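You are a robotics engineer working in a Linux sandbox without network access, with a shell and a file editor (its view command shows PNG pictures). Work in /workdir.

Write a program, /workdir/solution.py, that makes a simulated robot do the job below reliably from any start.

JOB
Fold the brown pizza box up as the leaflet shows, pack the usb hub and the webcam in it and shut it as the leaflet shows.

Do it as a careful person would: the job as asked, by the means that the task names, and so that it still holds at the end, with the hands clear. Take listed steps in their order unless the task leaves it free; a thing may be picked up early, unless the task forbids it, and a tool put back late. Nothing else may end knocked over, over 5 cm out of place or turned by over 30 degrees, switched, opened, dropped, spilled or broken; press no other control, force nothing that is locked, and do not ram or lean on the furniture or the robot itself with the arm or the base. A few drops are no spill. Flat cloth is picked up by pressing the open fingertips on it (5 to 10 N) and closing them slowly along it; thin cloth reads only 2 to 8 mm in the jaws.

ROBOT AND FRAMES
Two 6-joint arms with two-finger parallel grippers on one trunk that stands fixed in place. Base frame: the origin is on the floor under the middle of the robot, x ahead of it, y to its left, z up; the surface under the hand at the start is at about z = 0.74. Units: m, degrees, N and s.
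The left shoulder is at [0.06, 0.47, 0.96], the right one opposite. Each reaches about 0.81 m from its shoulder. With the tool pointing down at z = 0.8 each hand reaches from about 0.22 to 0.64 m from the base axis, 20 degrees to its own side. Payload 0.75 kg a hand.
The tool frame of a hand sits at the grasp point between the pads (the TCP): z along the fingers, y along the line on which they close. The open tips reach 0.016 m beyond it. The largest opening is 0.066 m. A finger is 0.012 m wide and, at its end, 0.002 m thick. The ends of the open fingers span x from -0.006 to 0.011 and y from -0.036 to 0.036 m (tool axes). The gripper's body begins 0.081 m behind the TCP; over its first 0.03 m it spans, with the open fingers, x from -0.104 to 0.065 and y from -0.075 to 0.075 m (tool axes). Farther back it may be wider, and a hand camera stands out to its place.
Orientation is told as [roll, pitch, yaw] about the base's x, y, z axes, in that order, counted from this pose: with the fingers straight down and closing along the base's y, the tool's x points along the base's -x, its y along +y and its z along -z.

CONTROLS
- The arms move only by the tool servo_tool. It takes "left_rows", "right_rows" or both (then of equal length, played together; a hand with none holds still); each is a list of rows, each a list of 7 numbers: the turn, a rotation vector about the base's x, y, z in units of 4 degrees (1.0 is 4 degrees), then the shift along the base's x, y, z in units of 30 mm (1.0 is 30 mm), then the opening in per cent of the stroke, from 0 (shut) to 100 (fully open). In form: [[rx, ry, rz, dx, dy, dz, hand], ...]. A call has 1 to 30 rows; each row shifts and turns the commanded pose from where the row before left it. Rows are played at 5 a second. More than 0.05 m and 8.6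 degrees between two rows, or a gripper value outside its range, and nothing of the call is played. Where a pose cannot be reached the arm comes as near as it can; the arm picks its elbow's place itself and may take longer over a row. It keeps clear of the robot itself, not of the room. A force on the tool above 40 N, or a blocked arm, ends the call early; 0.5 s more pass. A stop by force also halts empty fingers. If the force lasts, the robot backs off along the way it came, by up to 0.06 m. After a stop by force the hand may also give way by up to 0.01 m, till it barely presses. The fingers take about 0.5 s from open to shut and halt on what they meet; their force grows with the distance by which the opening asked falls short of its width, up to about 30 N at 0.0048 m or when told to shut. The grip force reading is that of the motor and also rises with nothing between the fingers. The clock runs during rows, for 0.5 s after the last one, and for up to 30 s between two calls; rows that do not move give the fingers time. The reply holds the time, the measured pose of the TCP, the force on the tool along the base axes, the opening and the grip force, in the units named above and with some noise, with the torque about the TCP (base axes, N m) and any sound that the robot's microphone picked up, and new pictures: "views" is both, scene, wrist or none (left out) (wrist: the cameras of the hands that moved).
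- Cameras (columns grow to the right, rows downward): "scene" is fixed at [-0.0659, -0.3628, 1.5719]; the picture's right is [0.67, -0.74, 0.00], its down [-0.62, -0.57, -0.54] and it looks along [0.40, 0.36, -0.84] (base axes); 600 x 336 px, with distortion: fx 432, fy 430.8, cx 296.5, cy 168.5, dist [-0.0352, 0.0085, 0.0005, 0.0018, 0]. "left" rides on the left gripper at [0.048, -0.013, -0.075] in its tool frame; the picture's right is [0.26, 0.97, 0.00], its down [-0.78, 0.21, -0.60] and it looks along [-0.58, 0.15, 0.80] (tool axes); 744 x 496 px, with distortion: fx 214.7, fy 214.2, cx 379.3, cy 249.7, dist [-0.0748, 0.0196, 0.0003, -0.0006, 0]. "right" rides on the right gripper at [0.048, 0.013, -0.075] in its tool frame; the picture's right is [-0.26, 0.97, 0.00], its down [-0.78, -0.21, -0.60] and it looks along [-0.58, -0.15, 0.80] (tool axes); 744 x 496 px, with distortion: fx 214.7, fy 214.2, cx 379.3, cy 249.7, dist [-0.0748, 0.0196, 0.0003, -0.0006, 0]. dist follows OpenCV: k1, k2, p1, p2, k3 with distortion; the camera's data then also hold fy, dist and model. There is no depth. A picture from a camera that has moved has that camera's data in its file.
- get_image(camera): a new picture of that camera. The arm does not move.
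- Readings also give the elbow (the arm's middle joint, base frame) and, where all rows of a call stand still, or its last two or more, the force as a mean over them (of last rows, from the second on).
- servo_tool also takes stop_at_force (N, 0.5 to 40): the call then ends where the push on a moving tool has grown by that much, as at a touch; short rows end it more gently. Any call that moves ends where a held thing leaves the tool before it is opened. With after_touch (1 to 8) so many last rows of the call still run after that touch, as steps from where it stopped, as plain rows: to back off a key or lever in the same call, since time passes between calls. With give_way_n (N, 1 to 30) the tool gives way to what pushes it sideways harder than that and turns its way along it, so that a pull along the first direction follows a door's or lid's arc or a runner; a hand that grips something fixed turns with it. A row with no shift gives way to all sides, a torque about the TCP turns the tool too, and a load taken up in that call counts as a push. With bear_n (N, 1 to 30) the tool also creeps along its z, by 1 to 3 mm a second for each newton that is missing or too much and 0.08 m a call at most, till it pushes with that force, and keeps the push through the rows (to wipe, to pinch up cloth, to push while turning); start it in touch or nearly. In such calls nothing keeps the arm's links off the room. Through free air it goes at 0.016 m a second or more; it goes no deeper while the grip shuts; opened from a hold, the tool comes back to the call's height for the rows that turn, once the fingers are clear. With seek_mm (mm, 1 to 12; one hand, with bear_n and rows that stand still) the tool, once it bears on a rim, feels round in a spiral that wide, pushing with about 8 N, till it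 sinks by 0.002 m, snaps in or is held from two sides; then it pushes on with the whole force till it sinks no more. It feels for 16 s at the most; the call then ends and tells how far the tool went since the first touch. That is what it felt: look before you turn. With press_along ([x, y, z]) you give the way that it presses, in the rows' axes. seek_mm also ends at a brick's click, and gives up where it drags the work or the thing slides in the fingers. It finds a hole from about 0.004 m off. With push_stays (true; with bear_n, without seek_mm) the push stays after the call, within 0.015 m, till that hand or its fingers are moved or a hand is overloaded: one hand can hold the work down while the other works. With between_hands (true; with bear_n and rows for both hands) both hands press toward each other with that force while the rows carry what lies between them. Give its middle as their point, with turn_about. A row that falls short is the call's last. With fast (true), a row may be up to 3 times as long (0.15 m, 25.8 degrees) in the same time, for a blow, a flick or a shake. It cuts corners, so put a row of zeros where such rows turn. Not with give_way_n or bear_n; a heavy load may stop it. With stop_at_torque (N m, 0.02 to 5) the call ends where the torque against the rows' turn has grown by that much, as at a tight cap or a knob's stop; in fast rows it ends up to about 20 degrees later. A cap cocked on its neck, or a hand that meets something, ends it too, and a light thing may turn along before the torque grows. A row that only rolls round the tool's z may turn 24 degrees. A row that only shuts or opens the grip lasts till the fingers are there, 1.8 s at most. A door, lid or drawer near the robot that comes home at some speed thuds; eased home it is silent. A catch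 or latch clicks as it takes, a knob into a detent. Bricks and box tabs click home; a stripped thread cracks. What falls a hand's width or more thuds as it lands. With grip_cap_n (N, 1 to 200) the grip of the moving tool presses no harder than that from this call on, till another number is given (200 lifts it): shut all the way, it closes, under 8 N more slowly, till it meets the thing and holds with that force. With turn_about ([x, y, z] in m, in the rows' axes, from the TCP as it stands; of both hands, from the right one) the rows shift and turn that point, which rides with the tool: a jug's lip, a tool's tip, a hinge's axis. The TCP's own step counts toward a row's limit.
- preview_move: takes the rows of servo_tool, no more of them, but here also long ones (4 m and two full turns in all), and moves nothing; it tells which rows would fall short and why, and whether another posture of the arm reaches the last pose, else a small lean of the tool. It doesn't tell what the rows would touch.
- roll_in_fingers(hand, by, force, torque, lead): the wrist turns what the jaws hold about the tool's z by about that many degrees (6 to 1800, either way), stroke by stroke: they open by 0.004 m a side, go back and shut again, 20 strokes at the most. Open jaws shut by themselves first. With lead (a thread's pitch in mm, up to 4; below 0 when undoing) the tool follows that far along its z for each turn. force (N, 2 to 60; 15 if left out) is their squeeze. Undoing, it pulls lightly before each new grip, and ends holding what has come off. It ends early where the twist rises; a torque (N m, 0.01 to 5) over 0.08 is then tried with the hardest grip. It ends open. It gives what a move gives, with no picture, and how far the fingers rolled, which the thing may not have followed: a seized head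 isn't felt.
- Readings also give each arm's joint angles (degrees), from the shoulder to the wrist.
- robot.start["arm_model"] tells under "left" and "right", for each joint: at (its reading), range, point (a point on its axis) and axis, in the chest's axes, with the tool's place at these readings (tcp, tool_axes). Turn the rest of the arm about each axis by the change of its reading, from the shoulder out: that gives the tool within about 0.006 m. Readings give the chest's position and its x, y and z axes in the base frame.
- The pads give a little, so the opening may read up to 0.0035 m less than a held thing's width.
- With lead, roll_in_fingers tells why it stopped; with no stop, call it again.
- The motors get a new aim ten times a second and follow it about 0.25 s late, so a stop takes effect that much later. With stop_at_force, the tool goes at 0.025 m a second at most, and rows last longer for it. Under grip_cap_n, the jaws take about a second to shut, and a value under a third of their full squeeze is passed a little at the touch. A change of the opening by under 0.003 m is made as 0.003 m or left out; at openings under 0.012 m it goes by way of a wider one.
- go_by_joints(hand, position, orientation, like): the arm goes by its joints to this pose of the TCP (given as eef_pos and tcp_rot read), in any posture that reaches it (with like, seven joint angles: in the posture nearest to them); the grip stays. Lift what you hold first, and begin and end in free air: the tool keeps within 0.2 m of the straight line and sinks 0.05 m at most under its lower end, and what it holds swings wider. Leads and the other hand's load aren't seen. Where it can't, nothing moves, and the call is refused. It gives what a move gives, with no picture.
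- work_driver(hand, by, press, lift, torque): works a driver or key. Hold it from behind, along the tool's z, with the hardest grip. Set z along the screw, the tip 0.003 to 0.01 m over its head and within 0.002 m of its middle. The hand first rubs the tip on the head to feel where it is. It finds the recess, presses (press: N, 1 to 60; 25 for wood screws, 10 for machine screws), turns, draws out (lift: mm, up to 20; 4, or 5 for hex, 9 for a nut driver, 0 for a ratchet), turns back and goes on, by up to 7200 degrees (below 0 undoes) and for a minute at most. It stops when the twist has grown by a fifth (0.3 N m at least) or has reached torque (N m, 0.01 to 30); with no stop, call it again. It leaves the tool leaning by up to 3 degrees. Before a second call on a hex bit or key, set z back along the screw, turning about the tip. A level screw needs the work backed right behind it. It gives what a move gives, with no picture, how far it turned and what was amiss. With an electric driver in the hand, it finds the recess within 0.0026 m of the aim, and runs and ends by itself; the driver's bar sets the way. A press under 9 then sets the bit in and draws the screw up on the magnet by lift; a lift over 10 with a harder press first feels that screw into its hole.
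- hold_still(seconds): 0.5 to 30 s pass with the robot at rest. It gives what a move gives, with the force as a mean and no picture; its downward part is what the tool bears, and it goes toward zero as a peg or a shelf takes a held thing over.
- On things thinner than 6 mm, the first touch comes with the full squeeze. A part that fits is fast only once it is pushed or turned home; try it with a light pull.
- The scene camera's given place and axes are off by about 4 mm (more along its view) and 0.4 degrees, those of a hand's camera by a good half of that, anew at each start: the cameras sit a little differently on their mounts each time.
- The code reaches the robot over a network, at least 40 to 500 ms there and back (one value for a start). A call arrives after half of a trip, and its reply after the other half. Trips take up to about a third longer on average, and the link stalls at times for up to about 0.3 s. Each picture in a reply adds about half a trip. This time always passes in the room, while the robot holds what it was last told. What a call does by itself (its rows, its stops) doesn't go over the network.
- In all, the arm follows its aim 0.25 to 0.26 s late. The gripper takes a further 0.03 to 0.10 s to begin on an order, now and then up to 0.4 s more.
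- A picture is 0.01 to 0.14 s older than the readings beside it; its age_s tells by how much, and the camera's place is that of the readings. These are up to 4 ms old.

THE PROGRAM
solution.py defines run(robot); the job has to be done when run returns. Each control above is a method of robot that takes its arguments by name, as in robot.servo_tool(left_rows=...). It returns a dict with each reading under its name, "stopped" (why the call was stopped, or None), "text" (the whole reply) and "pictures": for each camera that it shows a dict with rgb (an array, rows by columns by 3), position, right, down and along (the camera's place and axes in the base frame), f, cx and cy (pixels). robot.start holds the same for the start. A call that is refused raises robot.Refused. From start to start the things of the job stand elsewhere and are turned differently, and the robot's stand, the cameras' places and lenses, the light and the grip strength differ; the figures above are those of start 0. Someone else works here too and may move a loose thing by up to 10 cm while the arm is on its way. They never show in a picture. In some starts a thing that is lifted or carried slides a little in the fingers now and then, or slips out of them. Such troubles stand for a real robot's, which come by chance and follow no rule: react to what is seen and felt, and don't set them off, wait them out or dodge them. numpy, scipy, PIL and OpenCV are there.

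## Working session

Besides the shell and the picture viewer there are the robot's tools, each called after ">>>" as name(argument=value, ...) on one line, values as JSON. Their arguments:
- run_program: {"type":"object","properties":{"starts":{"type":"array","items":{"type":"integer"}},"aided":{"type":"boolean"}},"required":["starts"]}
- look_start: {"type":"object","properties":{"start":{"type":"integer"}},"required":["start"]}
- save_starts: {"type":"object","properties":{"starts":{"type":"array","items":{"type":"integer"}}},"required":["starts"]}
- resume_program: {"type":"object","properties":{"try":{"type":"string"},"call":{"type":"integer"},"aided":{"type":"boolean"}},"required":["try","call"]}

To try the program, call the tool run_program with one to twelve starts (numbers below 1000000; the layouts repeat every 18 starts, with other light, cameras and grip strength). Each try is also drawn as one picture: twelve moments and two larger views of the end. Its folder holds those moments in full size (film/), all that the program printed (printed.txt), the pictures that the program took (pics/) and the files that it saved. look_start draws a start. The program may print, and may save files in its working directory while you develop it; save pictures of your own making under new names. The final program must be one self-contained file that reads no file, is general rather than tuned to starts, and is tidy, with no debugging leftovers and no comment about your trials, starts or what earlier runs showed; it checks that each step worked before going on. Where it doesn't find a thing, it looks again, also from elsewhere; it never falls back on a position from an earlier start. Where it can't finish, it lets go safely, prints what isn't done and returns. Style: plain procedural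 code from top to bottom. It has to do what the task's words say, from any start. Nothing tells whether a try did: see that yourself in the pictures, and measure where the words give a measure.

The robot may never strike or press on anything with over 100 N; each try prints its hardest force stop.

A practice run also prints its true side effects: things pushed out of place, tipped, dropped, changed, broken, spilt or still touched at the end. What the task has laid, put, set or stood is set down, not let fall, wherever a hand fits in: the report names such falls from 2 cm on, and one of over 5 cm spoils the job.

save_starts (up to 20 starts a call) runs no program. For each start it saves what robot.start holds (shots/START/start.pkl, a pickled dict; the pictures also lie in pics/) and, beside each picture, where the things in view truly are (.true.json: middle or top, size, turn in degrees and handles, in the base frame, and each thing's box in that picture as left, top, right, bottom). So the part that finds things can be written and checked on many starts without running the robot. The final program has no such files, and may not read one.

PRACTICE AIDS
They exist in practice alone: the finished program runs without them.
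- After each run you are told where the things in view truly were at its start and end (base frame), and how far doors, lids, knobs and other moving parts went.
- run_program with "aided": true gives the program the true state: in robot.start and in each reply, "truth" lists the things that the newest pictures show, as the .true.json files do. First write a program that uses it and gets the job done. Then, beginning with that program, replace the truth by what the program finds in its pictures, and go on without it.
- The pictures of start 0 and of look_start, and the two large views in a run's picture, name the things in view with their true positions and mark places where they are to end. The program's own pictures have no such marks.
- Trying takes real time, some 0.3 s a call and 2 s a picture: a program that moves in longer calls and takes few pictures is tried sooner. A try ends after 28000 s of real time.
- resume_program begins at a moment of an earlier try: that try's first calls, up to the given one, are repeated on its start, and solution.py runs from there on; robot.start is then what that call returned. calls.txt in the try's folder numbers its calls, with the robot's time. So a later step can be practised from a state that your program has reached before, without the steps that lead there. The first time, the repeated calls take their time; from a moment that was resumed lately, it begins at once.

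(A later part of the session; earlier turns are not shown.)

```bash
cd /workdir/dev2; ls -la; cat job.py
```

```text
total 136
drwxr-xr-x  2 agent agent  4096 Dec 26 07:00 .
drwxr-xr-x 10 agent agent  4096 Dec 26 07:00 ..
-rw-r--r--  1 agent agent  5035 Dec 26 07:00 arm.py
-rwxr-xr-x  1 agent agent   652 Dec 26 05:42 build.sh
-rw-r--r--  1 agent agent  7848 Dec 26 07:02 dbg.py
-rw-r--r--  1 agent agent  4580 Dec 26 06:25 dry.py
-rw-r--r--  1 agent agent   356 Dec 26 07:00 ed.py
-rw-r--r--  1 agent agent 11508 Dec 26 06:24 items.py
-rw-r--r--  1 agent agent 29646 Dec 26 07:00 job.py
-rw-r--r--  1 agent agent   611 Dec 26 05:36 lib.py
-rw-r--r--  1 agent agent  6435 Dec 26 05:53 model.py
-rw-r--r--  1 agent agent  9902 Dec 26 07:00 move.py
-rw-r--r--  1 agent agent  3640 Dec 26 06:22 rl.py
-rw-r--r--  1 agent agent 19728 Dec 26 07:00 see.py
-rw-r--r--  1 agent agent  1152 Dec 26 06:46 x1.py


# ---------------------------------------------------------------- holding and placing the box

# Where the box lies (x, y, yaw) so that both hands reach what they need for each part of the job.
SPOTS = {'side+': (0.345, 0.095, -2), 'side-': (0.39, 0.095, 0), 'front': (0.355, 0.095, -2), 'lid': (0.355, 0.045, 0)}


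def lies_at(spot, within, degrees):
    return np.linalg.norm(world.x[:2] - spot[:2]) < within and abs(world.x[2] - spot[2]) < degrees


def carried(hand, goal, share):
    """A hand's aim, carried along with the box for a share of its way to a goal."""
    (tip, R), middle, change = aimed_tip(hand), np.r_[world.x[:2], 0], share * (goal - world.x[BOX])
    return dict(tip=middle + np.r_[change[:2], 0] + yawed(change[2]) @ (tip - middle), axes=yawed(change[2]) @ R)


def hold_down(hand, x, y, lean, force=13):
    """Presses the blank onto the table with both fingertips."""
    def spot():
        return pose(x, y, 4.5, (0, lean), (0, -np.sign(lean)))
    if rig.holds[hand] != (x, y, lean):
        aim_at(hand, spot, 54, 0.07)
        go(hand, [dict(spot(), back=0.012, speed=0.1), spot(), dict(force=(0, 0, -12), rows=3)], 0.04, see=True)
        rig.press[hand], rig.holds[hand] = press_for(hand, force), (x, y, lean)
        look(hand)
    if np.linalg.norm(tip_now(hand)[0] - spot()['tip']) > 0.025:
        raise Trouble('the blank is not under the fingers')


def drag(hand, goal):
    """The path of a hand that presses on the blank and takes it to a goal."""
    way = carried(hand, goal, 1)['tip'] - aimed_tip(hand)[0]
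    force = 5.5 * way / max(np.linalg.norm(way), 0.01) - rig.press[hand] * UP
    return [dict(carried(hand, goal, t), force=force) for t in np.linspace(0, 1, 5 + int(np.linalg.norm(way) / 0.01))] + [{}] * 2


def slide(hand, spot, brace=(0, 0, -6)):
    """Slides the blank to a spot with the hand that holds it down, and then braces it with this further force."""
    for _ in range(4):
        way = np.linalg.norm(world.x[:2] - spot[:2])
        if way < 0.007:
            break
        goal = np.array([*spot[:2], world.x[2] + np.clip(spot[2] - world.x[2], -100 * way, 100 * way).clip(-5, 5)])
        go(hand, drag(hand, goal), see=True)
        look(hand, moved=goal)
    if not lies_at(spot, 0.015, 180):
        raise Trouble('the blank does not slide to its place')
    lag = (tip_now(hand)[0] - aimed_tip(hand)[0]) * (1, 1, 0)
    go(hand, [dict(shift=lag, force=box_way(*brace) - rig.press[hand] * UP, rows=3)])


def turned(spot, change):
    """A spot after a turn about the place where the right hand holds the blank down."""
    return np.array([*(spot[:2] + 0.063 * (heading(spot[2] + change + 90) - heading(spot[2] + 90))), spot[2] + change])


def place_blank(spot):
    """Slides the blank near a spot with the left hand on its lid, and swings it round the right hand's fingertips."""
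    if lies_at(spot, 0.07, 6):
        return
    hold_down('left', 45 * (at(0, 170, 0)[0] < 0.33 or world.x[2] > 8), 170, 4, 11)
    slide('left', np.r_[turned(spot, world.x[2] - spot[2])[:2], spot[2]], NO_FORCE)
    if lies_at(spot, 0.06, 5):
        return
    hold_down('right', 0, -63, -25, 6)
    for _ in range(9):
        goal = turned(world.x[BOX], np.clip(spot[2] - world.x[2], -8, 8))
        left = drag('left', goal)
        right = [dict(axes=carried('right', goal, t)['axes'], force=-rig.press['right'] * UP) for t in np.linspace(0, 1, len(left))]
        go_both(left, right, see=True)
        look(*HANDS, moved=goal)
        if lies_at(spot, 0.06, 3):
            return
    raise Trouble('the blank does not turn to its place')


def leave_wall():
    go_free('right', [dict(force=NO_FORCE, rows=2), dict(grip=33, rows=2), dict(back=0.08)], 0.08, grip_cap_n=200, see=True)


def place_tray():
    """Slides the tray by its rolled front wall to where the lid is worked on."""
    def wall():
        return pose(10, -78, 20, (0, 0), (1, 0))
    if lies_at(SPOTS['lid'], 0.015, 5):
        return
    aim_at('right', wall, 40, 0.065)
    go('right', [dict(wall(), back=0.04, speed=0.1), wall(), dict(grip=0), dict(rows=2)], grip_cap_n=20)
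    for _ in range(3):
        if opening('right') > 4 and not lies_at(SPOTS['lid'], 0.005, 3):
            go('right', [carried('right', SPOTS['lid'], 1), dict(rows=2)], see=True)
            look('right', moved=SPOTS['lid'])
    leave_wall()
    look('right')
    if not lies_at(SPOTS['lid'], 0.015, 5):
        raise Trouble('the tray does not slide to its place')


def hold_tray(lean, force):
    """Holds the tray by pressing on the top of its rolled wall."""
    def spot():
        return pose(0, -73.5, 55, (0, -lean), (0, 1))
    if rig.holds['right'] != 'tray':
        look('right')
        place_tray()
        aim_at('right', spot, 60, 0.04)
        go('right', [dict(spot(), back=0.008, speed=0.1), spot(), dict(force=(0, 0, -force), rows=4)], 0.04, see=True)
        rig.holds['right'] = 'tray'
        look('right')
    if np.linalg.norm(tip_now('right')[0] - spot()['tip']) > 0.02:
        raise Trouble('the tray is not under the fingers')


# ---------------------------------------------------------------- starting a fold, and the side walls

# A crease's place for the fingers, the way to its panel's edge, the panel's width, and the side for the hand's mount.
CREASES = {'side+': ((81.5, 50), (1, 0), 51, (0, 1)), 'side-': ((-81.5, 50), (-1, 0), 51, (0, 1)),
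           'flap': ((0, 286.2), (0, 1), 42.3, (1, 0)), 'inner': ((0, -139.3), (0, -1), 48.7, (1, 0))}
INBOARD = 8.5


def straddle(hinge, inboard=INBOARD, tilt=-3, gap=STROKE, **more):
    """The inner fingertip on the card so many mm short of a crease, and the hand leaning away from the outer one."""
    place, way, _, mount = CREASES[hinge]
    way = np.array(way)
    return pose(*(place - (inboard - 0.1 * max(tilt, 0)) * way), 3, -tilt * way, mount, -way, gap, **more)


def pry(hand, hinge):
    """Starts a fold: the inner fingertip pins the card by the crease, the outer one nips the panel's edge, and the hand rolls."""
    place, way, width, _ = CREASES[hinge]
    inboard, top, stations = INBOARD, 27 if hinge == 'inner' else 24, []
    go_free(hand, [straddle(hinge, back=0.012)])
    for _ in range(3):
        stations += [straddle(hinge, inboard, back=0.008, speed=0.08), straddle(hinge, inboard, speed=0.04), dict(force=(0, 0, -12), rows=3)]
        go(hand, stations)
        landed = (at(*place, 3) - fingertip(hand, -box_way(*way))) @ box_way(*way) * 1000
        if abs(landed - INBOARD) < 3.5:
            break
        inboard, stations = inboard - 0.8 * (landed - INBOARD), [dict(force=NO_FORCE, rows=2), dict(back=0.008)]
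    meet, press = width + landed, max(11, press_for(hand, 12))
    closing = [straddle(hinge, inboard, gap=gap, grip=gap - 1) for gap in np.arange(meet, 63.5, 6)[::-1]]
    go(hand, [dict(force=-press * UP)] + closing, grip_cap_n=200)
    go(hand, [dict(grip=meet - 13), dict(rows=2)], grip_cap_n=8)
    go(hand, [straddle(hinge, inboard, tilt, opening(hand), grip=meet - 13) for tilt in np.linspace(0, top, 7)] + [dict(rows=2)], 0.12)
    gaps = np.linspace(opening(hand), STROKE, 4)
    stations = [straddle(hinge, inboard, top, gap, grip=last, force=(0, 0, 4 - press)) for gap, last in zip([*gaps[1:], STROKE], gaps)]
    stations += [straddle(hinge, inboard, tilt) for tilt in np.linspace(top, 0, 5)[1:]]
    aside = box_way(*way) * (-0.04 if 'side' in hinge else 0.065)
    stations += [dict(force=NO_FORCE, rows=2), dict(back=0.012), dict(back=0.04, speed=0.1), dict(shift=aside)]
    go(hand, stations, 0.16, grip_cap_n=200, see=True)


def start_fold(hand, hinge, least):
    """Pries at a flat panel till its edge stays off the table."""
    aim_at(hand, lambda: straddle(hinge), STROKE, 0.07)
    for _ in range(10):
        pry(hand, hinge)
        look(hand, **{hinge: max(fold(hinge), 5)})
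        if fold(hinge) + (fold('top') if hinge == 'inner' else 0) > least:
            return
    raise Trouble('the edge of the %s panel does not come off the table' % hinge)


def side_station(side, angle, below, push=(0, 0), **more):
    """The outer fingertip so many mm below a side wall's edge; push is along the wall and square to it."""
    place, way, width, mount = CREASES[side]
    (c, s), out = heading(angle), np.array([*way, 0])
    along, square = c * out + s * UP, c * UP - s * out
    tip = (*place, 1.5) + width * along - 1.5 * square - below * (along if angle > 90 else UP)
    return pose(*tip, out[:2] * np.interp(angle, (20, 70), (8, 0)), mount, way, force=push[1] * square - push[0] * along, **more)


def lift_side(side):
    """The outer pad bears on the raised edge of a side wall and lifts it past the angle where it could slip."""
    (_, way, width, _), rest = CREASES[side], min(fold(side), 68)
    below = min(width * math.sin(math.radians(rest)) - 0.5, 12)
    start = side_station(side, rest, below, shift=0.006 * box_way(*way))
    arc = [side_station(side, a, below, (np.interp(a, (35, 70), (7, 2)), np.interp(a, (rest, rest + 12), (0, 2.5))))
           for a in np.arange(rest + 3, 72, 4)]
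    bear = side_station(side, rest, below, (7 * (rest < 45), 0), rows=5)
    go('left', [dict(start, back=0.015, speed=0.08), start, dict(rows=1), bear, dict(rows=1)] + arc, 0.04, see=True)
    look('left', **{side: max(65, fold(side))})


def overbend_side(side, most, seconds):
    """Pushes a raised side wall on, down toward the floor, and holds it there a while."""
    place, way, _, _ = CREASES[side]
    arc = [side_station(side, a, np.interp(a, (110, 140), (12, 8)), (0, 2.5)) for a in range(75, most - 8, 6)]
    go('left', arc + [side_station(side, most - 6, 8, (0, 8), rows=3)], 0.05)
    for _ in range(6):
        offset = fingertip('left', box_way(*way)) - at(*place, 1.5)
        lack = most - 2.3 - math.degrees(math.atan2(offset[2], offset @ box_way(*way))) % 360
        if lack < 1.5:
            break
        go('left', [dict(force=rig.force['left'] - np.clip(0.6 * lack, 1.5, 4) * UP, rows=2), dict(rows=2)])
    go('left', [dict(force=rig.force['left'] + 4 * UP, rows=2)])
    wait(seconds)
    go_free('left', [side_station(side, a, 12) for a in range(most - 5, 60, -10)] + [dict(back=0.05)], 0.06, see=True)
    look('left', **{side: 88})
    look('left', **{'fear' + side[-1]: -10, 'bear' + side[-1]: -10})


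def stand_up(side):
    for attempt in range(7):
        if fold(side) > 82:
            return
        if fold(side) < 25:
            start_fold('left', side, 3)
        else:
            aim_at('left', lambda: straddle(side), STROKE, 0.07)
        lift_side(side)
        if fold(side) > 45:
            overbend_side(side, 149, 10 + 3 * attempt)
        else:
            go_free('left', [dict(force=NO_FORCE, rows=2), dict(back=0.05)], 0.06, see=True)
            look('left', **{side: 8})
    raise Trouble('a side wall does not stand')


def raise_sides():
    for side, way in (('side+', 1), ('side-', -1)):
        if fold(side) < 82:
            place_blank(SPOTS[side])
            if rig.holds['left']:
                withdraw('left', 0.12)
            hold_down('right', -15 * way, -63, -41)
            slide('right', SPOTS[side], (3 * way, 0, -6))
            stand_up(side)
            withdraw('right', 0.06)


# ---------------------------------------------------------------- the ears

EAR_LEAN = {-1: -28, 1: 12}


def ear_signs(ear):
    return (1 if '+' in ear else -1), (1 if 'bear' in ear else -1)


def ear_station(ear, angle):
    """The outer fingertip low down on its arc round an ear's crease; toward the end the jaws shut and the hand leans inward."""
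    (s, e), (c, n), (along, across) = ear_signs(ear), heading(87), heading(angle)
    up, inward, onward = np.array([s * c, 0, n]), np.array([-s * n, 0, c]), np.array([0, e, 0])
    behind = across * onward - along * inward
    tip = (s * 81.5, e * 78.1, 1.5) + 14 * up + 44 * (along * onward + across * inward) + (2 + 5 * across) * behind
    gap, lean = np.interp(angle, (0, 80, 102, 130), (STROKE, 28, 28, 0)), np.interp(angle, (110, 160), (0, 24))
    return pose(*tip, (-s * lean, EAR_LEAN[e]), (0, 1), (s, 0), gap)


def tuck_ear(hand, ear):
    """Pushes an ear round its crease, and then sets its side wall upright again."""
    (s, e), side = ear_signs(ear), 'side' + ear[-1]

    def start():
        angle = min(fold(ear), 60)
        outward = max(0, 9 - 60 * heading(angle)[1] + 44 * heading(angle - 18)[1]) if angle < 0 else 0
        return dict(ear_station(ear, angle - 18), shift=box_way(s * outward / 1000, 0))
    for attempt in range(4):
        if fold(ear) > 76:
            return
        aim_at(hand, start, STROKE, 0.06)
        look(hand, **{ear: fold(ear)})
        arc = [ear_station(ear, angle) for angle in [*np.arange(min(fold(ear), 60) - 7, 162, 11), 162]]
        go(hand, [start()] + arc + [dict(rows=8 + 10 * attempt)])
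        home = [ear_station(ear, angle) for angle in range(147, 55, -15)] + [dict(back=0.06)]
        nudge = [pose(s * x, e * 50, z, (0, EAR_LEAN[e]), (0, 1), (s, 0), 50) for x, z in ((100, 65), (100, 36), (79, 36), (94, 36), (94, 70))]
        go_free(hand, home + nudge, 0.08, see=True)
        look(hand, **{side: 87, ear: 83})
    raise Trouble('an ear does not stay folded')


def tuck_front_ears():
    hold_down('left', -15, 55, 42)
    slide('left', SPOTS['front'])
    tuck_ear('right', 'fear+')
    tuck_ear('right', 'fear-')


def tuck_back_ears():
    hold_tray(28, 18)
    tuck_ear('left', 'bear+')
    tuck_ear('left', 'bear-')


# ---------------------------------------------------------------- the front wall


def curl():
    return fold('top') + fold('inner')


def on_inner_wall(front, curled, radius):
    """A point (Y, Z) on the outer face of the inner wall, with the front wall and its roll folded by these angles."""
    wall, top, inner = (heading(180 - angle) for angle in (front, front + curled / 2, front + curled))
    return (-81.5, 1.5) + 51.1 * wall + 6.7 * top + radius * inner + 1.5 * heading(270 - front - curled)


def front_station(point, lean, gap, finger, **more):
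    """The right hand with its near (-1) or far (+1) fingertip at a point (Y, Z) before the front wall."""
    return pose(10, *point, (0, -lean), (1, 0), (0, finger), gap, **more)
< truncated lines 322-330 >
... range(0, 81, 8)]
    go('right', [start] + path + [dict(rows=3)], 0.05)
    go_free('right', path[:4:-1] + [dict(shift=box_way(0, -0.025)), dict(back=0.03)], 0.08, see=True)
    look('right', front=40, top=4, inner=10)


def roll_station(curled):
    """The far fingertip on the inner wall, and from a curl of 60 degrees on the near one behind the front wall."""
    point, lean = on_inner_wall(89, curled, 42), np.interp(curled, (60, 100, 150), (35, 24, 0))
    gap = min(STROKE, (point[0] - np.interp(curled, (50, 85, 130), (-98, -88, -85))) / math.cos(math.radians(lean)))
    return front_station(point, lean, gap, 1, force=(0, 0, -4 * max(0, heading(curled)[1])))


def seat_tabs():
    """Pinches the rolled wall and draws its inner layer down till the tabs click into their slots."""
    go('right', [front_station((-78, 11), 0, 0, 1, force=NO_FORCE, rows=3), dict(rows=3)], 0.04)
    for down in (10, 15, 20):
        if opening('right') > 11:
            go('right', [dict(force=5 * UP, rows=3), dict(rows=3)], grip_cap_n=200)
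        go('right', [dict(force=box_way(0, -10), rows=3), dict(rows=2)], grip_cap_n=6)
        go('right', [dict(force=box_way(0, -10, -down), rows=3), dict(rows=2)])
        if rig.clicked:
            return


def roll_front():
    """The far fingertip rolls the inner wall over and down while the near one backs the front wall."""
    front, curled = fold('front'), curl()
    if curled > 55:
        path = [dict(roll_station(80), shift=box_way(0, -0.032, -0.004), grip=STROKE)] + [roll_station(c) for c in (80, 90, 100)]
    else:
        path = [front_station(on_inner_wall(front, curled, 40) - (22, 0), 35, 0, 1)]
        path += [front_station(on_inner_wall(front + t * (88 - front), curled + t * (40 - curled), 40), 35, 0, 1) for t in np.arange(6) / 6]
        path += [roll_station(c) for c in range(40, 101, 10)]
    approach('right', path[0], path[0]['grip'], back=0.04)
    go('right', path, 0.05)
    go('right', [roll_station(c) for c in range(110, 131, 10)], 0.05)
    go('right', [roll_station(c) for c in range(140, 161, 10)], 0.05)
    seat_tabs()
    leave_wall()
    look('right', front=90, top=82, inner=98)
    if rig.clicked:
        doubt([slot('front'), slot('top'), slot('inner')], 1, (90, 81, 98))


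def front_is_locked():
    return fold('front') > 82 and curl() > 160


def fold_front():
    for _ in range(6):
        if front_is_locked():
            withdraw('left', 0.1)
            return
        tuck_front_ears()
        if fold('front') < 15:
            start_fold('right', 'inner', 3)
            raise_front()
        if fold('front') > 15:
            roll_front()
    raise Trouble('the front wall does not lock')


# ---------------------------------------------------------------- the lid


def lid_end(back, lid):
    """Where (Y, Z) the lid's far crease is."""
    return (81.5, 1.5) + 51.1 * heading(back) + 153.6 * heading(back + lid)


def flap_edge(back, lid):
    tilt = back + lid + fold('flap')
    return lid_end(back, lid) + 42.3 * heading(tilt) + 1.5 * heading(tilt - 90)


def ramp_station(back, lid, slack, away=0):
    """The left hand's far fingertip under the flap, so many mm in from its edge."""
    point = flap_edge(back, lid) - slack * heading(max(55, back + lid + fold('flap')))
    return pose(0, *(point + (away - 2, 0)), (0, 30), (1, 0), (0, 1), 46)


def lift_lid():
    """Lifts flap, lid and back wall on the ramp of a finger's pad; till the finger fits well under the flap, only part of the way.

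    The fingertip draws outward as it lifts, for an inward rub would bend the lid's crease instead of the back wall's."""
    back, lid = max(fold('back'), 0), max(fold('lid'), 0)
    slack = min((flap_edge(back, lid)[1] - 2.5) / heading(55)[1], 25)
    most, last = (min(92, 96 - lid), slack - 7) if slack > 16 else (40, slack + 6)
    angles = np.r_[back + np.array([0, 1, 2, 4, 7, 10]), np.arange(most, back + 12, -5)[::-1]]
    path = [ramp_station(b, lid + min(b - back, 6 if slack > 16 else 9), np.interp(b, (back + 12, most), (slack, last))) for b in angles]
    start = ramp_station(back, lid, slack, 12)
    approach('left', start, 46, back=0.03)
    go('left', [start] + path[:7], 0.05)
    go('left', path[7:] + [dict(rows=10 if slack > 16 else 3)], 0.1)
    home = [station for station, b in zip(path, angles) if b > 0.3 * most][::-2]
    go_free('left', home + [dict(shift=box_way(0, 0.03, -0.005)), dict(back=0.04)], see=True)
    look('left', 'right', back=0.55 * most - 15, lid=max(lid, 4))


def raise_lid():
    hold_tray(28, 18)
    for _ in range(7):
        if fold('back') > 18:
            withdraw('right', 0.04)
            return
        if flap_edge(fold('back'), fold('lid'))[1] < 12:
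            start_fold('left', 'flap', 4)
        lift_lid()
    raise Trouble('the lid does not rise')


def corner_station(back, lid, down=0, forward=0):
    """The left hand astride the lid's crease: one fingertip on the lid and, from about 65 degrees on, the other behind the back wall."""
    inward = heading(back + lid + 90)
    front = lid_end(back, lid) - np.interp(back + lid, (94, 110), (20, 96)) * heading(max(back + lid, 60)) - 2.5 * inward
    span, lean = (83.5, 40) - front, np.interp(back + lid, (45, 110, 140), (55, 45, 38))
    lean = min(lean, math.degrees(math.atan2(-span[1], span[0]))) if lid > 45 else lean
    return pose(0, *front, (0, lean), (1, 0), (0, -1), min(STROKE, np.linalg.norm(span)), force=(0, *(down * inward - (forward, 0))))


def tip_lid(most):
    """Pushes the lid from behind till the back wall stands and the lid's crease is bent by this angle."""
    def start():
        return corner_station(fold('back') - 8, fold('lid'))
    aim_at('left', start, STROKE, 0.05)
    back, lid = fold('back'), fold('lid')
    rise = [corner_station(b, lid + 10 * (b - back) / (90 - back), 1) for b in np.arange(back, 90, 6)]
    go('left', [start()] + rise + [corner_station(90, a, 1.5) for a in np.arange(most, lid + 8, -4)[::-1]] + [dict(rows=2)], 0.05)
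    doubt([slot('back'), slot('lid')], (1, 4), (90, most))


def let_lid_back(lid):
    go_free('left', [corner_station(90 - 52 * t, lid + (24 - lid) * t) for t in np.linspace(0.1, 1, 10)] + [dict(back=0.05)], 0.12, see=True)
    look('left', 'right', back=46, lid=32)


def stand_lid():
    """Bends the back wall and the lid till the lid stays about upright."""
    hold_tray(40, 14)
    for _ in range(3):
        if fold('back') + fold('lid') > 62:
            return
        tip_lid(58)
        wait(5)
        let_lid_back(58)
    raise Trouble('the lid does not stand')


def on_lid(point, **folds):
    """A place on the flat blank's lid, in mm, and the lid's axes, in the base frame."""
    R, p = (frame[NAMES.index('lid')] for frame in frames_now(**folds))
    return p + R @ point / 1000, R


def pinch_station(hinge, angle, **more):
    """The jaws across a wing or the flap of the raised lid; as the flap folds, the lid leans back."""
    if hinge == 'flap':
        crease, R = on_lid((10, 286.2, 0), back=fold('back') - 0.1 * angle, lid=fold('lid') - 0.1 * angle)
        out, along, radius, tilt, mount = R[:, 1], -R[:, 0], 0.022, heading(65), -1
    else:
        side = 1 if '+' in hinge else -1
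        crease, R = on_lid((77 * side, 252, 0))
        out, along, radius, tilt, mount = side * R[:, 0], R[:, 1], 0.034, heading(22), 1
    panel = heading(angle) @ (out, R[:, 2])
    return dict(tip=crease + radius * panel, axes=axes_of(-tilt @ (along, panel), mount * panel), **more)


def rise_over_lid():
    """Moves the left hand along the lid till it is beyond its end."""
    end, R = on_lid((0, 350, 0))
    go_free('left', [dict(shift=max(0, (end - aimed_tip('left')[0]) @ R[:, 1]) * R[:, 1])], 0.12, see=True)


def pinch_over(hinge, most, seconds):
    """Pinches a wing or the flap and turns it about its crease."""
    aim_at('left', lambda: pinch_station(hinge, fold(hinge)), 46, 0.06)
    look('left', back=fold('back'), lid=fold('lid'))
    rest, end = fold(hinge), 0.62 * (most - 15)
    go_free('left', [pinch_station(hinge, rest, back=0.03)], 0.08)
    go('left', [pinch_station(hinge, rest), dict(grip=0, rows=1), dict(rows=1)])
    go('left', [pinch_station(hinge, a) for a in np.arange(most, rest + 3, -6)[::-1]] + [dict(rows=3)], 0.2)
    wait(seconds)
    home = [pinch_station(hinge, a) for a in np.linspace(most, end, 10)]
    go_free('left', home + [dict(grip=26, rows=2), dict(back=0.05, speed=0.08)], 0.2)
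    if hinge == 'flap':
        go_free('left', [dict(shift=0.08 * UP)], 0.12, see=True)
    else:
        rise_over_lid()
    doubt(slot(hinge), 10, end)
    look('left', 'right', back=fold('back') - 12 * (hinge == 'flap'), lid=fold('lid'))
    look('left', 'right', **{hinge: end})


def fold_wings_and_flap():
    stand_lid()
    for wing, x in (('wing+', 70), ('wing-', -70)):
        for attempt in range(3):
            if fold(wing) < 86:
                if wing == 'wing-':
                    approach('left', dict(pinch_station(wing, 60), tip=on_lid((x, 335, 60))[0]), 46, back=0)
                pinch_over(wing, 158 + 2 * attempt, 15 + 7 * attempt)
        if fold(wing) < 80:
            raise Trouble('a wing does not stay folded')
    for _ in range(3):
        if fold('flap') > 45:
            return
        pinch_over('flap', 118, 0.5)
    raise Trouble('the flap does not stay folded')


def blade_station(lid, flap, push=0):
    """The right hand's shut fingertips on the outer face of the flap."""
    along, inward = heading(90 + lid + flap), heading(180 + lid + flap)
    return pose(0, *(lid_end(90, lid) + 23 * along - 2 * inward), (0, -48), (1, 0), grip=0, force=(0, *(push * inward)))


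def tuck_flap():
    """The left hand lowers the lid while the right one bends the flap in behind the front wall."""
    withdraw('right', 0.06)
    approach('right', blade_station(fold('lid'), fold('flap')), 0, back=0.045, see=True)
    held = fold('lid')
    look('right', lid=held + 2, flap=fold('flap'))
    lid, flap = fold('lid'), fold('flap')
    go_free('right', [dict(blade_station(lid, flap), back=0.012)], 0.06)
    go('right', [blade_station(lid, flap)], 0.04)
    for first, last in (((lid, flap, 0, 1.5), (68, 105, 4.5, 2.5)), ((68, 105, 4.5, 2.5), (80, 100, 4.5, 4))):
        rows = np.linspace(first, last, 12)
        go_both([corner_station(90, angle + held - lid, down, push) for angle, _, push, down in rows] + [{}] * 2,
                [blade_station(angle, bend, push) for angle, bend, push, _ in rows] + [{}] * 2)
    go_both([corner_station(90, 82, 4, push) for push in (3.5, 2.5, 1.5, 0.5)],
            [dict(force=NO_FORCE, rows=2), dict(shift=box_way(0, -0.01, 0.002), rows=2), dict(shift=box_way(0, -0.03, 0.02), rows=3)], see=True)
    look('right', lid=88, flap=90)


def is_shut():
    return fold('back') + fold('lid') > 174 and min(fold('flap'), fold('wing+'), fold('wing-')) > 75


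def shut_lid():
    for _ in range(4):
        hold_tray(40, 14)
        approach('left', dict(corner_station(fold('back') - 8, fold('lid')), shift=0.12 * UP), STROKE, back=0.06)
        tip_lid(62)
        tuck_flap()
        if fold('flap') < 70:
            let_lid_back(70)
            look('left', 'right', flap=62)
            continue
        go('left', [corner_station(90, a, 8) for a in range(83, 93, 2)] + [dict(rows=5)], 0.04)
        go_free('left', [dict(force=NO_FORCE, rows=2), dict(shift=(0, 0.004, 0.03), grip=STROKE), dict(shift=(0, 0.03, 0.08))], 0.04)
        park('right')
        wait(10)
        look('left', 'right', back=88, lid=92)
        if is_shut():
            return
    raise Trouble('the lid does not stay shut')


# ---------------------------------------------------------------- the job


def connect(robot):
    rig.robot, rig.reply = robot, robot.start
    world.x, world.cov = np.zeros(len(SPREAD)), np.diag(SPREAD ** 2)
    for hand in HANDS:
        rig.arms[hand] = read_chain(robot.start, hand)
        rig.grip[hand], rig.bias[hand], rig.holds[hand] = opening(hand), np.zeros(6), None
        resync(hand)
    for name in ERRORS:
        world.white[name] = table_colour(robot.start['pictures'][name])
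    for view in views_of(*HANDS):
        seat_camera(view)


def survey():
    """Finds the blank, and lets each hand learn its own errors from it."""
    for attempt in range(3):
        world.x[:2] = 0.35, 0.1
        share, spot = find_box(views_of(*ERRORS), range(-180, 180, 3))
        if share > 0.5:
            break
        hover('left', (0.32, 0.42 - 0.12 * attempt, 1.0), (1, 0, 0))
        hover('right', LOOKOUTS[attempt], (1, 0, 0))
    else:
        raise Trouble('the blank is not to be seen')
    doubt(BOX, (0.02, 0.02, 4), spot)
    estimate(views_of('scene'))
    hover('right', LOOKOUTS[0], (1, 0, 0))
    hover('left', (np.clip(world.x[0] + 0.02, 0.3, 0.45), max(world.x[1] + 0.1, 0.17), 0.95), (1, 0, 0), see=True)
    for hand in HANDS:
        estimate(views_of(hand), searched=True)
    look(*ERRORS)


def back_off():
    """Opens the hands where they are and lifts them clear."""
    for hand in HANDS:
        resync(hand)
        for stations in ([dict(grip=min(STROKE, opening(hand) + 14), rows=4)], [dict(back=0.04)],
                         [dict(shift=UP * np.clip(0.93 - tip_now(hand)[0][2], 0, 0.12))]):
            try:
                go_free(hand, stations, 0.06, grip_cap_n=200)
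            except Trouble:
                continue


STEPS = [('find the blank', survey, ()), ('make room to fold', make_room, ()),
         ('raise the side walls', raise_sides, ('side+', 'side-')), ('tuck the front ears in', tuck_front_ears, ('fear+', 'fear-')),
         ('fold the front wall', fold_front, ('front', 'inner')), ('tuck the back ears in', tuck_back_ears, ('bear+', 'bear-')),
         ('raise the lid', raise_lid, ('back', 'lid')), ('pack the usb hub and the webcam', pack, ()),
         ('fold the wings and the flap', fold_wings_and_flap, ('back', 'lid', 'wing+', 'wing-', 'flap')),
         ('shut the lid', shut_lid, ('back', 'lid', 'flap'))]


def persist(step, hinges):
    """Does a step; after trouble the hands back off, the box is measured anew, and the step is taken up again."""
    for tries_left in (2, 1, 0):
        try:
            return step()
        except Trouble:
            back_off()
            if not tries_left:
                raise
        if step is not survey:
            hover('right', LOOKOUTS[0], (1, 0, 0))
            hover('left', (0.38, 0.26, 1.03), (1, 0, 0), see=True)
            look(*ERRORS, **{hinge: max(fold(hinge), 75) for hinge in hinges})


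def run(robot):
    connect(robot)
    for index, (_, step, hinges) in enumerate(STEPS):
        try:
            persist(step, hinges)
        except Trouble as reason:
            print('Stopped, because %s. Not done: %s.' % (reason, '; '.join(name for name, _, _ in STEPS[index:])))
            return
    park('left')
    print('The box is folded, packed and shut.')
```

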